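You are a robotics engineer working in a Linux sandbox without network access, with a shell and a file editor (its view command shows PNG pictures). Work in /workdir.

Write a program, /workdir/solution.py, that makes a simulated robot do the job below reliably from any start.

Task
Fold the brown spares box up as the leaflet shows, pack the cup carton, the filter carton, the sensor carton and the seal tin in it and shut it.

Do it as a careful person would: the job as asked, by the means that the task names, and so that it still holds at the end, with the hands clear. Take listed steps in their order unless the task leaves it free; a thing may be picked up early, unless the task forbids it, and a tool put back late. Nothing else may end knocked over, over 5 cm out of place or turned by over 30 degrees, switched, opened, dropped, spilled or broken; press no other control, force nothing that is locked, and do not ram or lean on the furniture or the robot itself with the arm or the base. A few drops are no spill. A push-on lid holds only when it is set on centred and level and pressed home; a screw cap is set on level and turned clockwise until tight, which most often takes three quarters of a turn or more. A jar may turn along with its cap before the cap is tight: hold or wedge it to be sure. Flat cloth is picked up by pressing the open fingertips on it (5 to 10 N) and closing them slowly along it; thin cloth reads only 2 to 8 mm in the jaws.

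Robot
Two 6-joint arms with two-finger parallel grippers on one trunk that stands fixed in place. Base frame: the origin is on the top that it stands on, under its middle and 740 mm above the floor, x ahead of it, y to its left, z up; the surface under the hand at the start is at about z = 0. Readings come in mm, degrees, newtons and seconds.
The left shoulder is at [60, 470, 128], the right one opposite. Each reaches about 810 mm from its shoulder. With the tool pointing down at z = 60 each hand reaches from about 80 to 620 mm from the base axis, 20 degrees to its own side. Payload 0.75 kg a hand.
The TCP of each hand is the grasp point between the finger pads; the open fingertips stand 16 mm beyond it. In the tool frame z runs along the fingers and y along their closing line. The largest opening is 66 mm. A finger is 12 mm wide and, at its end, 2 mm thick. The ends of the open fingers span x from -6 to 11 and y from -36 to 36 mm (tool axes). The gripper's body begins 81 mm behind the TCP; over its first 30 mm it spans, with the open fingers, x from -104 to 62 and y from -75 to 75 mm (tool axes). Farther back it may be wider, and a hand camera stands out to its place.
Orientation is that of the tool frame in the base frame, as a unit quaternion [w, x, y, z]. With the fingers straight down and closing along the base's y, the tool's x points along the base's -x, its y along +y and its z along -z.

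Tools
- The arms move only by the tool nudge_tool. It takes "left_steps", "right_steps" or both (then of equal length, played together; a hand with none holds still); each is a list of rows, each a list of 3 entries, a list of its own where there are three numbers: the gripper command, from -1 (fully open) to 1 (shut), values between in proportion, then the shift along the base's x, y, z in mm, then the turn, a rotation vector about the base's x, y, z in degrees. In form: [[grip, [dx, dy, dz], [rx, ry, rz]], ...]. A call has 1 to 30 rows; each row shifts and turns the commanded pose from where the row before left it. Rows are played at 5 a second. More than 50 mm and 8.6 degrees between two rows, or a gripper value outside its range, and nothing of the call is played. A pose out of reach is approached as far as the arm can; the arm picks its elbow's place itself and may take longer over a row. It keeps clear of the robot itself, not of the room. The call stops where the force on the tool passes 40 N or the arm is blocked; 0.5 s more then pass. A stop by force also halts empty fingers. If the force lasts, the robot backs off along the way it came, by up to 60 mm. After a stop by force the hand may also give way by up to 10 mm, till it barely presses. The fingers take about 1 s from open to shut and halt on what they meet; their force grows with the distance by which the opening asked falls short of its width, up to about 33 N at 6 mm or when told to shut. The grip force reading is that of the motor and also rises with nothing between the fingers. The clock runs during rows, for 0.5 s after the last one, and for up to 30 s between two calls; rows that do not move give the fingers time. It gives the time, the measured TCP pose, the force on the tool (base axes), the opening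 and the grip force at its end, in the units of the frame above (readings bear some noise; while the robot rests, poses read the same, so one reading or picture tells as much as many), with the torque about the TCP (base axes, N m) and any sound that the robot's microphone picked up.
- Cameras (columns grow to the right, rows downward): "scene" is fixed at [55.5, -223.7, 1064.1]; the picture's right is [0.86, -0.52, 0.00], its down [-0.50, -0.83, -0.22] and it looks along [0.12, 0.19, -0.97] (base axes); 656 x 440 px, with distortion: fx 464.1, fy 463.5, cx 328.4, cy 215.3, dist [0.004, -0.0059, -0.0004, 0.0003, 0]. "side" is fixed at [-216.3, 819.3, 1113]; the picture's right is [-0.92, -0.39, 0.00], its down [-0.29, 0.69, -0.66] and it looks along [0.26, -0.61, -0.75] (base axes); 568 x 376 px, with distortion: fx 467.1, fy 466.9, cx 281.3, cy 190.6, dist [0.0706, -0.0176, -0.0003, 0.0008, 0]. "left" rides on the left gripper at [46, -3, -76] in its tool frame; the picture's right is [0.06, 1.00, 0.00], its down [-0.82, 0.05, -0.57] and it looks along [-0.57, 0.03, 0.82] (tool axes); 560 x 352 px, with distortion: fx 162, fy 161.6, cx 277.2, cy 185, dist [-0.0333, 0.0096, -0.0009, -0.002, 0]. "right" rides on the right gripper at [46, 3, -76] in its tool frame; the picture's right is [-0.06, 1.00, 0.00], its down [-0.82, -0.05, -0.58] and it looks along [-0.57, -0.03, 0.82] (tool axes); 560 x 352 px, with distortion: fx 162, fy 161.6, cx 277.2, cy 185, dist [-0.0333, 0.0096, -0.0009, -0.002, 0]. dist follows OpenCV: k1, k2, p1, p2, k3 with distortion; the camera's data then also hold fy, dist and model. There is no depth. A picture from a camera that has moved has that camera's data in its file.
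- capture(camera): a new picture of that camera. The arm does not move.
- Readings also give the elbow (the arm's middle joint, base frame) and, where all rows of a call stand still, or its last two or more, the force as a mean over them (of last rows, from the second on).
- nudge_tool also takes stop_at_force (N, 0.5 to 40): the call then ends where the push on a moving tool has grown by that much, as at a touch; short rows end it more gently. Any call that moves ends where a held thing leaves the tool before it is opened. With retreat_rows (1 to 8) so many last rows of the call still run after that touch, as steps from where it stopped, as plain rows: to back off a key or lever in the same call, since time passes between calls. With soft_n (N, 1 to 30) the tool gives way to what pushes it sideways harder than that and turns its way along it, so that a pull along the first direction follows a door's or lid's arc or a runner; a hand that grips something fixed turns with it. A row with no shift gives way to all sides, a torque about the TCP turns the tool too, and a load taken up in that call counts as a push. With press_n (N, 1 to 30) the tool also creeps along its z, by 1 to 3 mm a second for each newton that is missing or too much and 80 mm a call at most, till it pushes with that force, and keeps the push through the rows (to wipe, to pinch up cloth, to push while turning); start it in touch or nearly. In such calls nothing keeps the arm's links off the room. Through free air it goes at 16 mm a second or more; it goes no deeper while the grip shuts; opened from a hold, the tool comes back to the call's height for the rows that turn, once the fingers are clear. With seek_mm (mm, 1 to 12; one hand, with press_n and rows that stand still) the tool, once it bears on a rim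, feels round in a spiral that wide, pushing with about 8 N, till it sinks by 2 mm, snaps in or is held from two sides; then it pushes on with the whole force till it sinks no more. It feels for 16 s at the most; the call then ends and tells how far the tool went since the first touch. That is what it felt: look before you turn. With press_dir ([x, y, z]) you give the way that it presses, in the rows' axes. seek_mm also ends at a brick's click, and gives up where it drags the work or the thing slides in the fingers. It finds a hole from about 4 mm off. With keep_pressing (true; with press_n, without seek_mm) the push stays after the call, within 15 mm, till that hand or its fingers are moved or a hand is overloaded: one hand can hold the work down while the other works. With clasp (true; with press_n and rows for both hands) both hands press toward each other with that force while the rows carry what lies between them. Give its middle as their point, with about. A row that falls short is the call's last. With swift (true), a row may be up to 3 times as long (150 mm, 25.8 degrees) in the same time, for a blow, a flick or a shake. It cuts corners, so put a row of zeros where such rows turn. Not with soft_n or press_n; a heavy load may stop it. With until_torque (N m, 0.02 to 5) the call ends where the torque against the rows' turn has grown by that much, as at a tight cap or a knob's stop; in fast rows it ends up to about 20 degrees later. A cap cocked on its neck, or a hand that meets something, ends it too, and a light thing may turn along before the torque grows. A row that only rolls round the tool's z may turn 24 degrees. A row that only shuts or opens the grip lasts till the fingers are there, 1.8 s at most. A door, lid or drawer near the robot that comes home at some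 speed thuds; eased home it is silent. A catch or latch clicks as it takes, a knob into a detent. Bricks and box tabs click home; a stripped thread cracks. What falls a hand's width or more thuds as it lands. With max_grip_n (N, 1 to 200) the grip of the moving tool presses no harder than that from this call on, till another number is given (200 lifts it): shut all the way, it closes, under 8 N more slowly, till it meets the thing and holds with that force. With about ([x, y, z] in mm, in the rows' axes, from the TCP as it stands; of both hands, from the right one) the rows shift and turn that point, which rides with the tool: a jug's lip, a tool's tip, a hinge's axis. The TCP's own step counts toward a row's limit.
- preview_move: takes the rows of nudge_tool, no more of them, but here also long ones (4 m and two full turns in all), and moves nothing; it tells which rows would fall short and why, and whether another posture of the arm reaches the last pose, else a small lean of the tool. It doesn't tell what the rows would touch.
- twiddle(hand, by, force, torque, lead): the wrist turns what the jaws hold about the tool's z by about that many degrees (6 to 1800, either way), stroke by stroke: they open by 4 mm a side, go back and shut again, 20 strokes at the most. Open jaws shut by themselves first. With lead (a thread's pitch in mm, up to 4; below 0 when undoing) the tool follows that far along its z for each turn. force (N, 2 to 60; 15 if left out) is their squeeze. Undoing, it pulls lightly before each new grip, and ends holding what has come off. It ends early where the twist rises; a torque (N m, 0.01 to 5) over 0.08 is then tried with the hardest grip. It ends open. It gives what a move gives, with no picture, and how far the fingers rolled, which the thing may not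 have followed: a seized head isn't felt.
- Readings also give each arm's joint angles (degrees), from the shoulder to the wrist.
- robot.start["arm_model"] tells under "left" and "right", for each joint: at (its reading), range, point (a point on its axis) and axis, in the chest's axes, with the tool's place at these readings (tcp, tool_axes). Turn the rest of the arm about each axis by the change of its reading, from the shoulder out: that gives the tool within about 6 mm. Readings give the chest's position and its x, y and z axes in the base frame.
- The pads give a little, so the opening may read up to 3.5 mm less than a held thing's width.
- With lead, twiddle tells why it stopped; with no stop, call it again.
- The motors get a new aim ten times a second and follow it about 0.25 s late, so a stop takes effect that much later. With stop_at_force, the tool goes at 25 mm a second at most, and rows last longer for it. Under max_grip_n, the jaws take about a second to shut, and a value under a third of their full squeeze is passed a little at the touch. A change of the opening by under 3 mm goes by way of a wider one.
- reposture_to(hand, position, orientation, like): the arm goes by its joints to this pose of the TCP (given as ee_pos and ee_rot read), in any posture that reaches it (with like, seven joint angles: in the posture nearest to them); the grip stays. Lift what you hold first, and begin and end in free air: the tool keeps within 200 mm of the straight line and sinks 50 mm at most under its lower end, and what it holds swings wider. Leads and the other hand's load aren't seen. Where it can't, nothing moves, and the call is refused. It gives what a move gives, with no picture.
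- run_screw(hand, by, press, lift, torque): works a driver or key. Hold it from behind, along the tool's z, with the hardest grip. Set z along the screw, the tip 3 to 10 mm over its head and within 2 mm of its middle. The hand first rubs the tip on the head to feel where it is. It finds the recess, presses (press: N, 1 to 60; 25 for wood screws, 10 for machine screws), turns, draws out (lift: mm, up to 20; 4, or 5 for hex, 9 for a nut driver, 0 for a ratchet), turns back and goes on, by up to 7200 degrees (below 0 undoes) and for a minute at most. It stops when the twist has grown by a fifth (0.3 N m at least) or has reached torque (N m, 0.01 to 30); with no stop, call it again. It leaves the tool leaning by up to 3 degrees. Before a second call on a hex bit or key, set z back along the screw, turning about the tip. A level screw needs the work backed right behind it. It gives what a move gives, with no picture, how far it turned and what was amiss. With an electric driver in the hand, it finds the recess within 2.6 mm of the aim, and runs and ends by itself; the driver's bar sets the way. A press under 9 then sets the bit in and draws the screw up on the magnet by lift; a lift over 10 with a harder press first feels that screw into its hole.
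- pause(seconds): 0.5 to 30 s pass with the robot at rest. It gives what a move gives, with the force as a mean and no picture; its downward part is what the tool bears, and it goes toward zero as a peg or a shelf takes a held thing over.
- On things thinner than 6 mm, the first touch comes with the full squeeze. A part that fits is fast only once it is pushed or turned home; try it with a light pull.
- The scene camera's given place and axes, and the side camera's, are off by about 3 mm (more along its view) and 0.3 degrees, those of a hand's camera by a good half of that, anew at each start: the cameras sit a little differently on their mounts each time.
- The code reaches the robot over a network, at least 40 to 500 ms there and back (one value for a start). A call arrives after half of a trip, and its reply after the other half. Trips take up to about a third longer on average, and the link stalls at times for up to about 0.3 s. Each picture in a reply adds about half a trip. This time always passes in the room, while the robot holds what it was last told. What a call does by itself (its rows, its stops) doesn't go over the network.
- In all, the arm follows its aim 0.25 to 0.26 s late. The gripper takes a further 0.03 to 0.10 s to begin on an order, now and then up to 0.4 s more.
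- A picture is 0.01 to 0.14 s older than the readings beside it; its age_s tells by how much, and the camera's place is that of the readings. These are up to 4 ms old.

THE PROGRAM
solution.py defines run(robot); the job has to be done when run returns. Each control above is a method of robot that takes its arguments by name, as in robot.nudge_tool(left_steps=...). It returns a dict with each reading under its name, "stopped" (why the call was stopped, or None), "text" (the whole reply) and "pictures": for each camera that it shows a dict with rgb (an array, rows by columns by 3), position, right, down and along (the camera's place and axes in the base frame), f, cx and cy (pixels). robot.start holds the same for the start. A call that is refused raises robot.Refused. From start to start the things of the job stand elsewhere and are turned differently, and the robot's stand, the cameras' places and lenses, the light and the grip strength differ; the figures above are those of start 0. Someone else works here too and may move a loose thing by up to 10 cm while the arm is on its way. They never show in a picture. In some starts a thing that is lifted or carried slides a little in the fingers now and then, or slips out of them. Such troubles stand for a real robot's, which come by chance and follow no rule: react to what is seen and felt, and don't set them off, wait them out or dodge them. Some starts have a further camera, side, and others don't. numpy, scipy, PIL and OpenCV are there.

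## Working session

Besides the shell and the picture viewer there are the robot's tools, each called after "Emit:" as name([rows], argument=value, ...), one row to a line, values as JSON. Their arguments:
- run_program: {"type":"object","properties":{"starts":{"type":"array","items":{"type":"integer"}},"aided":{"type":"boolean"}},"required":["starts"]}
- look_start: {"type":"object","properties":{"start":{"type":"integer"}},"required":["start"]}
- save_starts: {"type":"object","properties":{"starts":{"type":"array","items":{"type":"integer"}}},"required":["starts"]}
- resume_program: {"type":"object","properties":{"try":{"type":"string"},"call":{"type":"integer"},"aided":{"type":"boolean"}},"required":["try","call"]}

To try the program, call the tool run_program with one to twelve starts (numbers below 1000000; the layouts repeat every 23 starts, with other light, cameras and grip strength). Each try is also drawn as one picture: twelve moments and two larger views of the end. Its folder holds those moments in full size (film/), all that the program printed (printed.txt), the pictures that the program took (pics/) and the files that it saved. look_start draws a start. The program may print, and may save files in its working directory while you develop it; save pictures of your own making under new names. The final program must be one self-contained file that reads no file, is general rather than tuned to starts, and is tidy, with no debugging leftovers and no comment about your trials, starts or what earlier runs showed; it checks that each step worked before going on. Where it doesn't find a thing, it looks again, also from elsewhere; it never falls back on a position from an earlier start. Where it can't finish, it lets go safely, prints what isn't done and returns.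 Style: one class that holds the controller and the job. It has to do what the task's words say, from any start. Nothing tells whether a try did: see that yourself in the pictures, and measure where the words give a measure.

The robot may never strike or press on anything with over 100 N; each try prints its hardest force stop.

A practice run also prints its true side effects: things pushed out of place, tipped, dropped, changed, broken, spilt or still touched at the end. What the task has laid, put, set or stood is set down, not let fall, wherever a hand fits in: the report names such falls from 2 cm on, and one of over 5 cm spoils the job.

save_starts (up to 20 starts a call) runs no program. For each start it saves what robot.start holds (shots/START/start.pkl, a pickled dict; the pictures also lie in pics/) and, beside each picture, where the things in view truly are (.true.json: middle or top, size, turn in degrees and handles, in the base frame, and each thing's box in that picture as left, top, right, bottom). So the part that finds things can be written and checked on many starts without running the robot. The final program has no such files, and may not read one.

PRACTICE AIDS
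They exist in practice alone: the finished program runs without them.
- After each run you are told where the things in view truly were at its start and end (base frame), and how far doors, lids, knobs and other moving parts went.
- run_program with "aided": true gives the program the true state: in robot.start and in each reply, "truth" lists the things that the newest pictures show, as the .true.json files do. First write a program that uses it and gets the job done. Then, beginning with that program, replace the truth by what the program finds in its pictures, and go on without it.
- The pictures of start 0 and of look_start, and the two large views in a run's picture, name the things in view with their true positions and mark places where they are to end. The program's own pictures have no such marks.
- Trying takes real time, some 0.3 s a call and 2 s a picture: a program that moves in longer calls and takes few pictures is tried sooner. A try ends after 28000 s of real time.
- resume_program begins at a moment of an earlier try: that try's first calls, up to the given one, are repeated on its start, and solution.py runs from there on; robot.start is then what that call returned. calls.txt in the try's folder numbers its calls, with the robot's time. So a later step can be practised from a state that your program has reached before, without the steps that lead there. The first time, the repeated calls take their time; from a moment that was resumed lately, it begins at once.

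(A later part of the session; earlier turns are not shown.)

```bash
cd /workdir; ls; wc -l src/*.py; cat mock.py; cat mockall.sh
```

```text
__pycache__
chk.py
dev.py
ed.py
exp1.py
hdr.py
kin.py
mk.py
mock.py
mockall.sh
pics
res.sh
runs
shots
show.py
solution.py
src
start0
tmp
tools.py
  152 src/a_head.py
  231 src/b_arm.py
  305 src/c_see.py
   82 src/c_zfind.py
  186 src/d_room.py
  121 src/d_zseat.py
  225 src/e_fold.py
  160 src/f_lid.py
  147 src/g_job.py
 1609 total
"""kinematic dry run of the whole job: python3 mock.py START [START...]"""
import os; os.environ['OMP_NUM_THREADS']='1'; os.environ['OPENBLAS_NUM_THREADS']='1'
import sys,copy,runpy; sys.path.insert(0,'/workdir')
from dev import *
class Mock:
    class Refused(Exception): pass
    mock=True
    def __init__(s,start):
        s.start=start; s.r=copy.copy(start); s.pics=start['pictures']; s.t=0; s.n=0; s.r['text']=''; s.r['stopped']=None
        s.p={h:np.array(start[h+'_ee_pos']) for h in HANDS}; s.R={h:Rotation.from_quat(np.roll(start[h+'_ee_rot'],-1)).as_matrix() for h in HANDS}
        s.q={h:np.radians(np.delete(start[h+'_joint angles'],2)) for h in HANDS}
    def out(s):
        for h in HANDS:
            s.q[h]=BoxJob.inverse(h,s.p[h],s.R[h],s.q[h])
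            s.r[h+'_ee_pos']=s.p[h].tolist(); s.r[h+'_ee_rot']=np.roll(Rotation.from_matrix(s.R[h]).as_quat(),1).tolist(); s.r[h+'_joint angles']=np.insert(np.degrees(s.q[h]),2,0).tolist()
        s.n+=1; s.r['time_s']=round(s.t,1); s.r['pictures']={}; return copy.copy(s.r)
    def nudge_tool(s,**k):
        for h in HANDS:
            rows=k.get(h+'_steps',[])
            assert len(rows)<=30
            for g,d,r in rows:
                assert np.linalg.norm(d)<=50 and np.linalg.norm(r)<=8.6 and abs(g)<=1,(g,d,r)
                s.p[h]=s.p[h]+d; s.R[h]=turn(r)@s.R[h]; s.q[h]=BoxJob.inverse(h,s.p[h],s.R[h],s.q[h]); s.r[h+'_grip_width']=33*(1-g)
        s.t+=.7+.2*max(len(k.get(h+'_steps',[])) for h in HANDS); return s.out()
    def reposture_to(s,hand,position,orientation,like):
        s.p[hand]=np.array(position); s.R[hand]=Rotation.from_quat(np.roll(orientation,-1)).as_matrix(); s.q[hand]=np.radians(np.delete(like,2)); s.t+=3; return s.out()
    def pause(s,seconds): s.t+=seconds; return s.out()
    def capture(s,camera):
        s.t+=.4; return {'pictures':{camera:s.pics[camera]},'text':'','stopped':None}
class MockJob(Dev):
    def friction(s,hand,q,way): return np.zeros(6)
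    def yielding(s,hand,q,push): return np.zeros(6)
    def look(s,*h,doubtful=()): return 0.
    def check_grip(s,*a): pass
    def spot_spare(s,name):
        if name not in s.spares: a=[m for m,_ in s.spares.values()]; s.spares[name]=(np.mean(a,0),0.)
        return True
    def fit(s,*a): pass
    def mismatch(s,v): return 0.
    def read(s,r): super().read(r); s.clicks+=1
    def attempt(s,stage,step,arguments,creases):
        s.log('STEP',step.__name__,*arguments,'t',round(s.robot.time),'box',s.state[SLOT['box']])
        try: stage and s.seat_box(stage); step(*arguments)
        except Trouble as t: s.log('TROUBLE',step.__name__,t,traceback.extract_tb(t.__traceback__)[1].line[:80]); raise
    def play(s,tracks,free=False,again=4,**k):
        n=max(len(t) for t in tracks.values()); worst=1e9; room=1e9
        for i in range(n):
            c=[(tracks[h][min(i,len(tracks[h])-1)][:2] if h in tracks else (s.goal.get(h,s.joints[h]),s.grip[h])) for h in HANDS]
            b=s.balls('left',*c[0]),s.balls('right',*c[1]); worst=min(worst,s.apart(*b)); room=min(room,*[s.off_room(x) for x,h in zip(b,HANDS) if h in tracks])
        if worst<3 or room<3: s.log('CLOSE arms',round(worst),'room',round(room),list(tracks),where()[:3])
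        o,Y=s.box_pose()
        for h,t in tracks.items():
            bad={}
            for q,op,_ in t[::-2]:
                P,n=hull_points(op); P=P[P[:,2]<-24]; p,R=s.tool(h,q); W=p+P@R.T
                g=panel_gaps(s,(W-o)@Y); g['table']=W[:,2]
                for name,d in g.items():
                    if d.min()<2 and d.min()<bad.get(name,(9,))[0]: bad[name]=(round(d.min()),P[d.argmin()].round().astype(int).tolist())
            if bad: s.log('CARD',h,bad,where()[:3])
        return super().play(tracks,free,again,**k)
    def why(s,b):
        i=int(np.argmin([s.off_room((np.repeat(b[0][k:k+1],12,0),np.repeat(b[1][k:k+1],12))) if k%34>9 else 999 for k in range(len(b[1]))])); return i%34,b[0][i].round().tolist(),b[1][i]
    def choose(s,hand,plans,spots,shapes):
        try: return super().choose(hand,plans,spots,shapes)
        except Trouble:
            H=s.holds(OTHER[hand],spots,shapes) if spots else [(None,s.balls(OTHER[hand],s.joints[OTHER[hand]],s.width[OTHER[hand]]),99)]
            for i,plan in list(plans.items())[:8]:
                w=s.swept(hand,plan)[0]
                if not w:
                    q=UPRIGHT; Q=[]
                    for st in plan: q=s.solve(hand,*s.place(*st[:4]),q); Q.append(np.degrees(q))
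                    s.log('plan',i,'unreachable',np.min(Q,0).round(),np.max(Q,0).round())
                else:
                    b=tuple(map(np.concatenate,zip(*w))); s.log('plan',i,'room',[round(s.off_room(x)) for x in w],'why',s.why(b),'card',round(s.off_card(w[0],s.frames())),'apart',max([round(min(r,s.apart(b,hb))) for _,hb,r in H],default=None))
            raise
if __name__=='__main__':
    for n in sys.argv[1:]:
        d=f'/workdir/tmp/mock/{n}'; os.makedirs(d,exist_ok=True); os.chdir(d); open('out.txt','w')
        t0=time.time(); m=Mock(shot(int(n))); MockJob(m).run(); print(n,'calls',m.n,'time',round(m.t),'cpu',round(time.time()-t0),flush=True)
cd /workdir; (python3 mock.py 0 2 4 6 8 10 12 14 16 18 20 22 > tmp/m0.txt &  python3 mock.py 1 3 5 7 9 11 13 15 17 19 21 > tmp/m1.txt; wait); cat tmp/m0.txt tmp/m1.txt | cut -c1-120 | grep -v ^Stopped | tr '\n' ';'; echo; grep TROUBLE tmp/mock/*/out.txt | cut -c10-170
```

```bash
cd /workdir; cat src/a_head.py src/e_fold.py
```

```text
"""Folds the brown spares box as its leaflet shows, packs the four spares in it and shuts it.

Everything is worked out in a frame in which the lid of the flat blank points to the left arm;
where it points to the right arm, readings, pictures and commands are mirrored.
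Box frame: origin under the middle of the floor, x across the box, y toward the lid, z up.
"""
import re
from collections import namedtuple
from contextlib import suppress
from itertools import product

import cv2
import numpy as np
from scipy.ndimage import map_coordinates
from scipy.spatial.distance import cdist
from scipy.spatial.transform import Rotation

HANDS = ("left", "right")
OTHER = {"left": "right", "right": "left"}
SIGN = {"left": -1, "right": 1}
MIRROR = np.diag([1.0, -1.0, 1.0])
FLANGE = np.array([[0.0, 0.0, 1.0], [0.0, 1.0, 0.0], [-1.0, 0.0, 0.0]])
LIMITS = np.radians([[-170, 170], [-50, 66], [24, 174], [-170, 170], [14, 122], [-170, 170]])
ENDS = np.radians([[-173, 173], [-100, 68.5], [5, 176.5], [-173, 173], [-100, 124.5], [-173, 173]])
UPRIGHT = np.radians([0.0, 0.0, 90.0, 0.0, 80.0, 0.0])
REST = np.radians([52.0, -6.0, 84.0, 0.0, 95.0, 0.0])
OPENING = 66.0
TIP = np.array([3.4, 0.0, 16.0])
STIFFNESS = np.array([115.0, 360.0, 290.0, 60.0, 140.0, 30.0])
LAG = np.array([[0.2, -0.05, 0.2, 0.2, 0.2, 0.25], [-0.2, -0.75, -0.95, -0.2, -0.4, -0.1]])

# Balls (x, y, z, radius) in the tool frame that enclose a finger, from its inner face, and the rest of the hand.
FINGER = np.array([[3, 2, 11, 5], [2, 4, 0, 9], [0, 9, -20, 14], [0, 15, -42, 21], [0, 16, -64, 23]], float)
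PALM = np.array([[x, y, -92, 22] for x in (-22, 17) for y in (-57, -20, 20, 57)]
                + [[50, 0, -84, 16], [-60, 0, -118, 30], [-95, 0, -124, 32]]
                + [[0, 0, z, 40] for z in (-130, -165, -200)], float)
CARD = 3.0
TABLE = np.array([175.0, 184.0, 168.0])
SPARES = {"cup carton": (56.0, 38.0, 22.0), "sensor carton": (52.0, 32.0, 20.0),
          "filter carton": (54.0, 34.0, 20.0), "seal tin": (42.0, 42.0, 19.0)}
BERTHS = {"cup carton": (42.0, 24.0), "sensor carton": (42.0, -23.0), "filter carton": (-42.0, 24.0), "seal tin": (-42.0, -21.0)}
TRAY = 4.0
LEANS = [(closing, across) for across in (0, 8, 16) for closing in (-1, 1)]

# stage of the work: (best place of the box, the yaws that it may have, points of the box frame that a hand sweeps over)
SEATS = {"flat": ((205.0, 95.0), range(-10, 11, 2), []), "lid": ((190.0, 20.0), range(0, 3, 2), []),
         "far wing": ((190.0, 20.0), range(0, 25, 2), [(325.0, 222.0, 210.0)])}

# name: (parent, first end of the crease, second end, the rest of the outline), all on the flat blank.
# Going from the first end to the second, the panel lies to the left, so a positive turn lifts it.
PANELS = {
    "floor": (None, (-96.5, -71.5), (96.5, -71.5), [(96.5, 71.5), (-96.5, 71.5)]),
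    "front": ("floor", (97.0, -71.5), (-97.0, -71.5), [(-97.0, -120.0), (97.0, -120.0)]),
    "rim": ("front", (93.5, -120.0), (-93.5, -120.0), [(-93.2, -126.7), (93.2, -126.7)]),
    "inner": ("rim", (93.2, -126.7), (-93.2, -126.7), [(-90.5, -172.0), (90.5, -172.0)]),
    "back": ("floor", (-96.0, 71.5), (96.0, 71.5), [(96.0, 119.5), (-96.0, 119.5)]),
    "lid": ("back", (-92.0, 119.5), (92.0, 119.5), [(92.0, 252.8), (-92.0, 252.8)]),
    "flap": ("lid", (-87.0, 252.8), (87.0, 252.8), [(75.0, 292.5), (-75.0, 292.5)]),
    "side+": ("floor", (96.5, 68.5), (96.5, -68.5), [(144.7, -68.5), (144.7, 68.5)]),
    "front ear+": ("side+", (142.3, -68.5), (100.0, -68.5), [(100.0, -128.3), (132.5, -128.3), (142.3, -107.0)]),
    "back ear+": ("side+", (100.0, 68.5), (142.3, 68.5), [(142.3, 103.0), (133.5, 123.5), (100.0, 123.5)]),
    "wing+": ("lid", (92.0, 244.5), (92.0, 125.5),
              [(101.0, 128.5), (112.0, 139.0), (123.0, 153.0), (132.5, 168.0), (132.5, 229.5)]),
}
PANELS.update({
    name[:-1] + "-": (parent.replace("+", "-"), (-b[0], b[1]), (-a[0], a[1]), [(-x, y) for x, y in rest[::-1]])
    for name, (parent, a, b, rest) in PANELS.items() if name.endswith("+")})
CREASES = [name for name in PANELS if name != "floor"]

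# Layout of the estimated state. An arm: joint offsets, shift and turn of its foot, sag of three
# joints, shift and turn of its camera. A fixed camera: shift and turn. The box: x, y, yaw. (mm, degrees)
SPREAD = {
    "left": [1.0, 1.0, 1.0, 3.0, 2.0, 2.0, 3.0, 3.0, 1.5, 0.4, 0.4, 0.2, 0.3, 0.4, 0.2, 2.0, 1.6, 2.2, 0.2, 0.2, 0.2],
    "scene": [3.0, 3.0, 5.0, 0.35, 0.35, 0.35],
    "box": [100.0, 100.0, 30.0],
}
SPREAD.update(right=SPREAD["left"], side=SPREAD["scene"], **{name: [0.3] for name in CREASES})
WANDER = [0.3] * 6 + [1.0] * 3 + [0.0] * 12
SLOT = {}
for _name, _spread in SPREAD.items():
    _first = sum(len(v) for v in SLOT.values())
    SLOT[_name] = np.arange(_first, _first + len(_spread))


def turn(vector):
    """Rotation matrix of a rotation vector in degrees."""
    return cv2.Rodrigues(np.radians(np.asarray(vector, float)))[0]


def turn_of(matrix):
    """Rotation vector in degrees of a rotation matrix."""
    return Rotation.from_matrix(matrix).as_rotvec(degrees=True)


def about(axis, angle):
    """Rotation matrix about the x, y or z axis (0, 1, 2) by an angle in radians."""
    c, s = np.cos(angle), np.sin(angle)
    if axis == 0:
        return np.array([[1, 0, 0], [0, c, -s], [0, s, c]])
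    if axis == 1:
        return np.array([[c, 0, s], [0, 1, 0], [-s, 0, c]])
    return np.array([[c, -s, 0], [s, c, 0], [0, 0, 1]])


def unit(vector):
    vector = np.asarray(vector, float)
    return vector / (np.linalg.norm(vector, axis=-1, keepdims=True) + 1e-12)


def aim(along, closing):
    """Tool orientation with the fingers along one direction and their closing line nearest another."""
    z = unit(along)
    y = unit(closing - np.dot(closing, z) * z)
    return np.array([np.cross(y, z), y, z]).T


def lean(across, along, closing):
    """Orientation of a tool that points down, its body leaning toward +x and +y by these angles."""
    return aim([-np.tan(np.radians(across)), -np.tan(np.radians(along)), -1.0], np.asarray(closing, float))


Stop = namedtuple("Stop", "point rotation finger opening push", defaults=[(0.0, 0.0, 0.0)])


class Trouble(Exception):
    """A step that cannot be carried out."""


class BoxJob:
    """The controller of both arms, the estimate of where everything is, and the job itself."""

    def __init__(self, robot):
        self.robot = robot
        self.mirrored = False
        spread = np.concatenate([SPREAD[name] for name in SLOT])
        self.state = np.zeros(len(spread))
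        self.cover = np.diag(spread ** 2)
        self.joints, self.width, self.force = {}, {}, {}
        self.order, self.goal = {}, {}
        self.grip = {hand: OPENING for hand in HANDS}
        self.way = {hand: np.zeros(6) for hand in HANDS}
        self.lead = {hand: np.zeros(6) for hand in HANDS}
        self.lag = {hand: LAG.copy() for hand in HANDS}
        self.pushing = {hand: np.zeros(3) for hand in HANDS}
        self.clicks = 0
        self.holding = {}
        self.gains = {}
        self.leaflet = None
        self.spares = {}
        self.fixed = [name for name in ("scene", "side") if name in robot.start["pictures"]]
        self.edges = self.edge_points()
        self.read(robot.start)

    # ------------------------------------------------------------------ folding

    def angle(self, name):
        return float(self.state[SLOT[name][0]])

    def assume(self, angles):
        for name, angle in angles.items():
            self.state[SLOT[name]] = angle

    def shaped(self, angles):
        """The state with the creases at these angles."""
        state = self.state.copy()
        for crease, angle in angles.items():
            state[SLOT[crease]] = angle
        return state

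    def carried(self, name, stop, angles):
        """A stop given on the flat blank, taken along by a panel when the creases stand at these angles."""
        shift, rotation = self.frames(self.shaped(angles), local=True)[name]
        return stop._replace(point=shift + rotation @ stop.point, rotation=rotation @ stop.rotation,
                             push=rotation @ stop.push)

    def insist(self, hand, stop, most=16.0):
        """Leads the command on until the fingertip has got to a stop against the card's spring."""
        lead = np.zeros(3)
        for _ in range(3):
            short = stop.point - self.fingertip(hand, stop.finger)
            if np.linalg.norm(short) > 1.5:
                lead += 0.9 * short
                lead *= min(1.0, most / np.linalg.norm(lead))
                self.move(hand, [stop._replace(point=stop.point + lead)], 4.0)

    def enter_slit(self, inner):
        """Feels for the slit beside a back ear with the inner finger, which stands over the back wall. Gives the stop with both fingers on the table."""
        s, level = np.sign(inner.point[0]), turn([0, 6.0 * np.sign(inner.point[0]), 0]) @ inner.rotation

        def touch(stop, shift, height):
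            above = stop._replace(point=np.array([stop.point[0] + s * shift, stop.point[1], height + 7.0]))
            self.move("left", [above, above._replace(point=above.point - [0.0, 0.0, 8.0], push=(0.0, 0.0, -8.0))], 3.0)
            return self.fingertip("left", stop.finger)

        outer = Stop(inner.point + [s * inner.opening, 0.0, 0.0], turn([0, 6.0 * s, 0]) @ level, -inner.finger, inner.opening)
        table, tip = touch(outer, 0.0, 1.0)[2], touch(inner, 0.0, 4.0)
        card, shift = tip[2], 0.0
        for u in 99.0 + np.array([0.0, -1.3, 1.3, -2.6, 2.6, 0.0, -3.9, 3.9]):
            shift += u - s * tip[0]
            tip = touch(inner, shift, card)
            self.log("  peck", tip, round(table, 1), round(card, 1))
            if tip[2] < card - 1.3:
                tilt = np.degrees((card - CARD - table) / inner.opening)
                return Stop(np.array([*tip[:2], card - CARD - 1.0]), turn([0, s * tilt, 0]) @ level, inner.finger, inner.opening, (0.0, 0.0, -6.0))
        raise Trouble("the finger did not find the slit beside the ear")

    def start_side(self, sign):
        """Pinches a side's back ear across its width and rolls the side up with it."""
        name, s = "side" + sign, float(sign + "1")

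        def plan(closing):
            inner = Stop(np.array([93.0 * s, 95.0, 12.0]), lean(-6 * s, 0, [closing, 0, 0]), -closing * s, 60.0)
            held = Stop(np.array([121.2 * s, 95.0, -0.5]), lean(0, 0, [closing, 0, 0]), 0, 30.0)
            loose = Stop(np.array([124.0 * s, 95.0, 2.0]), held.rotation, 0, 52.0)
            return ([inner._replace(point=inner.point + [0.0, 0.0, 35.0]), inner]
                    + [self.carried(name, held, {name: angle}) for angle in (10, 20, 30, 40, 48, 55)]
                    + [self.carried(name, loose._replace(point=loose.point + [0, 0, z]), {name: 55}) for z in (0, 8, 30)])

        stops = self.prepare("left", plan, spots=[(-20.0 * s, -20.0), (0.0, -20.0), (0.0, -40.0)])
        self.move("left", stops[1:2], free=True)
        down = self.enter_slit(stops[1])
        pinch = down._replace(point=down.point + [22.0 * s, 0.0, 0.0], finger=0, opening=30.0)
        self.move("left", [down._replace(opening=52.0), down._replace(opening=47.0)] + [pinch] * 5, 3.0, max_grip_n=25)
        self.check_grip("left", "ear", 42.3)
        self.move("left", stops[2:8], 5.0)
        self.wait(3)
        self.move("left", stops[8:], max_grip_n=200)
        self.assume({name: 27.0})
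        self.look("left", doubtful=[name])
        if self.angle(name) < 14.0:
            raise Trouble("the side did not come up")

    def fold_side(self, sign):
        """Pushes a side far over the floor and holds it there, so that it springs back to upright."""
        name, s = "side" + sign, float(sign + "1")

        def plan(closing, v):
            def pushing(angle, lift=0.0):
                edge = self.carried(name, Stop(np.array([(144.7 if angle < 82 else 134.7) * s, v, 0.0]), np.eye(3), 0, 0), {name: angle}).point
                below = min(10.0, edge[2] - 2.0) * (angle < 82) * np.array([0.14 * s, 0.0, 1.0])
                return Stop(edge - below + [0.0, 0.0, lift], lean(8 * s, 10, [closing, 0, 0]), closing * s,
                            np.interp(angle, [30, 90], [OPENING, 24.0]))
            first = pushing(np.clip(self.angle(name), 20.0, 75.0))
            first = first._replace(point=first.point + [6.0 * s, 0.0, 0.0])
            return ([first._replace(point=first.point + [0.0, 0.0, 45.0]), first]
                    + [pushing(angle) for angle in (45, 60, 75, 90, 105, 120, 133, 145) if angle > self.angle(name)]
                    + [pushing(angle) for angle in (125, 105, 85, 72)] + [pushing(72, 40.0)])

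        if self.angle(name) < 14.0:
            self.start_side(sign)
        stops = self.prepare("left", plan, list(product((1, -1), (25.0, 45.0))), [(-20.0 * s, -20.0), (0.0, -20.0), (0.0, -40.0)])
        self.move("left", stops[1:2], 15.0, True)
        self.move("left", stops[2:-5], 5.0)
        self.insist("left", stops[-6])
        self.wait(6)
        self.move("left", stops[-5:], 10.0)
        self.assume({name: 85.0, "front ear" + sign: -8.0, "back ear" + sign: -8.0})
        self.loosen(**{f"{end} ear{sign}": [5.0] for end in ("front", "back")})
        self.look("left", doubtful=[name])
        if self.angle(name) < 76.0:
            raise Trouble("the side does not stay up")

    def twist(self, hand, name, stops, rest):
        """Pinches a panel at the third stop, takes it round to the tenth, holds it there and lets it spring back."""
        self.move(hand, stops[1:2], 15.0, True)
        self.move(hand, stops[2:3] * 4)
        self.check_grip(hand, name.strip("+-"))
        self.move(hand, stops[3:10], 9.0)
        self.wait(6)
        self.check_grip(hand, name.strip("+-"))
        self.move(hand, stops[10:], 12.0)
        self.assume({name: rest})
        self.loosen(**{name: [4.0]})

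    def fold_ear(self, end, sign):
        """Pinches an ear of an upright side from above and twists it well past square."""
        name, side = f"{end} ear{sign}", "side" + sign
        s, t = float(sign + "1"), 1.0 if end == "back" else -1.0
        hand = "left" if end == "back" else "right"

        def plan(closing, tilt):
            def at(angle, opening, out=0.0):
                rotation = aim([-s, -tilt * t, 0.0], np.array([0, 0, closing]))
                stop = Stop(np.array([(121.0 + out) * s, (100.5 - 10.0 * tilt) * t, 1.5]), rotation, 0, opening)
                return self.carried(name, stop, {name: angle, side: 88.0})
            now = self.angle(name)
            return ([at(now, 30.0, 50.0), at(now, 30.0), at(now, 0.0)] + [at(angle, 0.0) for angle in np.linspace(now, 138, 8)[1:]]
                    + [at(110, 0.0), at(82, 0.0), at(82, 18.0), at(82, 18.0, 50.0)])

        spots = [(u * s, -v * t) for u in (-55.0, -25.0, 5.0) for v in (20.0, 50.0)]
        self.twist(hand, name, self.prepare(hand, plan, list(product((1, -1), (0.0, 0.2, 0.4))), spots), 79.0)

    @staticmethod
    def tipped(stop, pivot, angle):
        """A stop turned about a line across the box that lies on the table at this y."""
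        rotation, pivot = turn([angle, 0.0, 0.0]), np.array([0.0, pivot, 0.0])
        return stop._replace(point=pivot + rotation @ (stop.point - pivot), rotation=rotation @ stop.rotation)

    def tip_box(self, hand, pivot, angle):
        """Pinches a side and tips the box by it. Gives the stops that set it down again and hold it there."""
        def plan(closing):
            pinch = Stop(np.array([96.5, 17.0, 23.0]), lean(0, -29 * SIGN[hand], [closing, 0, 0]), 0, 0.0)
            above = pinch._replace(point=pinch.point - 55.0 * pinch.rotation[:, 2], opening=30.0)
            return [above, pinch._replace(opening=30.0), pinch, self.tipped(pinch, pivot, angle)]

        stops = self.prepare(hand, plan)
        self.move(hand, stops[1:2], 15.0, True)
        self.move(hand, stops[2:3] * 4)
        self.check_grip(hand, "side")
        self.move(hand, stops[3:], 8.0)
        self.check_grip(hand, "side")
        return [stops[2], stops[2]._replace(push=(0.0, 0.0, -18.0))]

    def front_plan(self, closing, u=50.0):
        """One finger lifts the front from below and rolls the inner wall over; the other then backs the front wall."""
        def at(front, over, reach, tilt, opening=None, push=(0.0, 0.0, 0.0), gap=0.0):
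            inner = max(min(over / 2, 12.0), over - 96.0)
            angles = {"front": front, "rim": over - inner, "inner": inner}
            tip = self.carried("inner", Stop(np.array([u, -126.7 - reach, 0.0]), np.eye(3), 0, 0.0), angles).point
            if opening is None:
                opening = (tip[1] + 73.0 + gap) / np.cos(np.radians(tilt))
            return Stop(tip, lean(0, -tilt, [0, closing, 0]), closing, opening, push)

        under = Stop(np.array([u, -150.0, 7.0]), lean(0, -38, [0, closing, 0]), closing, 0.0)
        rising = [at(front, 22, 45.3, 38, 0.0) for front in (22, 32, 42)]
        return ([under._replace(point=under.point + [0.0, -45.0, 40.0]), under._replace(point=under.point + [0.0, -15.0, 8.0]), under]
                + [stop._replace(point=stop.point + [0.0, 10.0, -24.0]) for stop in rising]
                + [at(55, 16, 24, 38, 0.0), at(70, 16, 31, 38, 20.0), at(84, 18, 36, 38, 50.0), at(89, 50, 37, 38, 64.0, (0, 2, -2)),
                   at(90, 85, 37, 36, None, (0, 3, -6)), at(90, 108, 37, 24, None, (0, 3, -8)),
                   at(89, 125, 37, 14, None, (0, -3, -9), 5.0), at(89, 142, 37, 6, None, (0, -6, -7), 4.0),
                   at(89, 155, 37, 0, None, (0, -6, -3), 2.0)])

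    def fold_front(self):
        """Tips the blank up to get a finger under the front, then folds the front wall over the ears."""
        self.withdraw("left")
        stops = self.prepare("right", self.front_plan)
        down = self.tip_box("left", 292.0, -9.0)
        self.move("right", stops[1:3], 10.0, True)
        self.move("left", down, 6.0)
        self.move("right", stops[3:6], 6.0)
        self.assume({"front": 42.0, "rim": 11.0, "inner": 10.0, "side+": 89.0})
        self.look("right", doubtful=["front"])
        if self.angle("front") < 25.0:
            raise Trouble("the finger did not get under the front")
        for stop in stops[6:]:
            self.move("right", [stop], 6.0)
        self.assume({"front": 89.5, "rim": 90.0, "inner": 65.0, "side-": 89.0, "front ear+": 90.0, "front ear-": 90.0})
        self.release("left")
        self.withdraw("left")
        self.lock_front(stops[0].finger)
        self.move("right", [self.here("right", OPENING)._replace(point=self.fingertip("right") + [0.0, -25.0, 25.0])], 15.0, True)
        self.loosen(box=[6.0, 6.0, 3.0])
        self.look("right")

    def lock_front(self, closing):
        """Squeezes the foot of the inner wall to the front wall, so that its tabs slide to their slots, then presses them in."""
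        def at(opening, height, push=0.0, tilt=0.0):
            point = np.array([u, outer + max(opening, 9.0) / 2, height])
            return Stop(point, lean(0, tilt, [0, closing, 0]), 0, opening, (0.0, 0.0, push))

        clicks, (u, outer, height) = self.clicks, self.fingertip("right", -closing)
        for _ in range(3):
            self.move("right", [at(34.0, height), at(34.0, 7.0)], 4.0)
            self.move("right", [at(opening, 7.0) for opening in np.arange(28.0, -1.0, -4.0).repeat(2)] + [at(0.0, 7.0)] * 3)
            for _ in range(3):
                if self.width["right"] > 10.5:
                    self.move("right", [at(0.0, 9.0, 3.0, -12.0), at(0.0, 7.0)], 3.0)
            self.check_grip("right", "folded front wall", 8.0)
            outer, height = self.fingertip("right", -closing)[1], 62.0
            loose = self.here("right", 18.0)
            self.move("right", [loose] * 3 + [loose._replace(point=at(4.0, height).point), at(4.0, height), at(4.0, height)], 8.0)
            self.move("right", [at(4.0, 51.0)] + [at(4.0, 51.0, -9.0)] * 2 + [at(4.0, height)], 3.0)
            if self.clicks > clicks:
                self.assume({"rim": 89.0, "inner": 90.0})
                return
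            outer -= 8.0
        raise Trouble("the tabs of the inner wall did not click")
```

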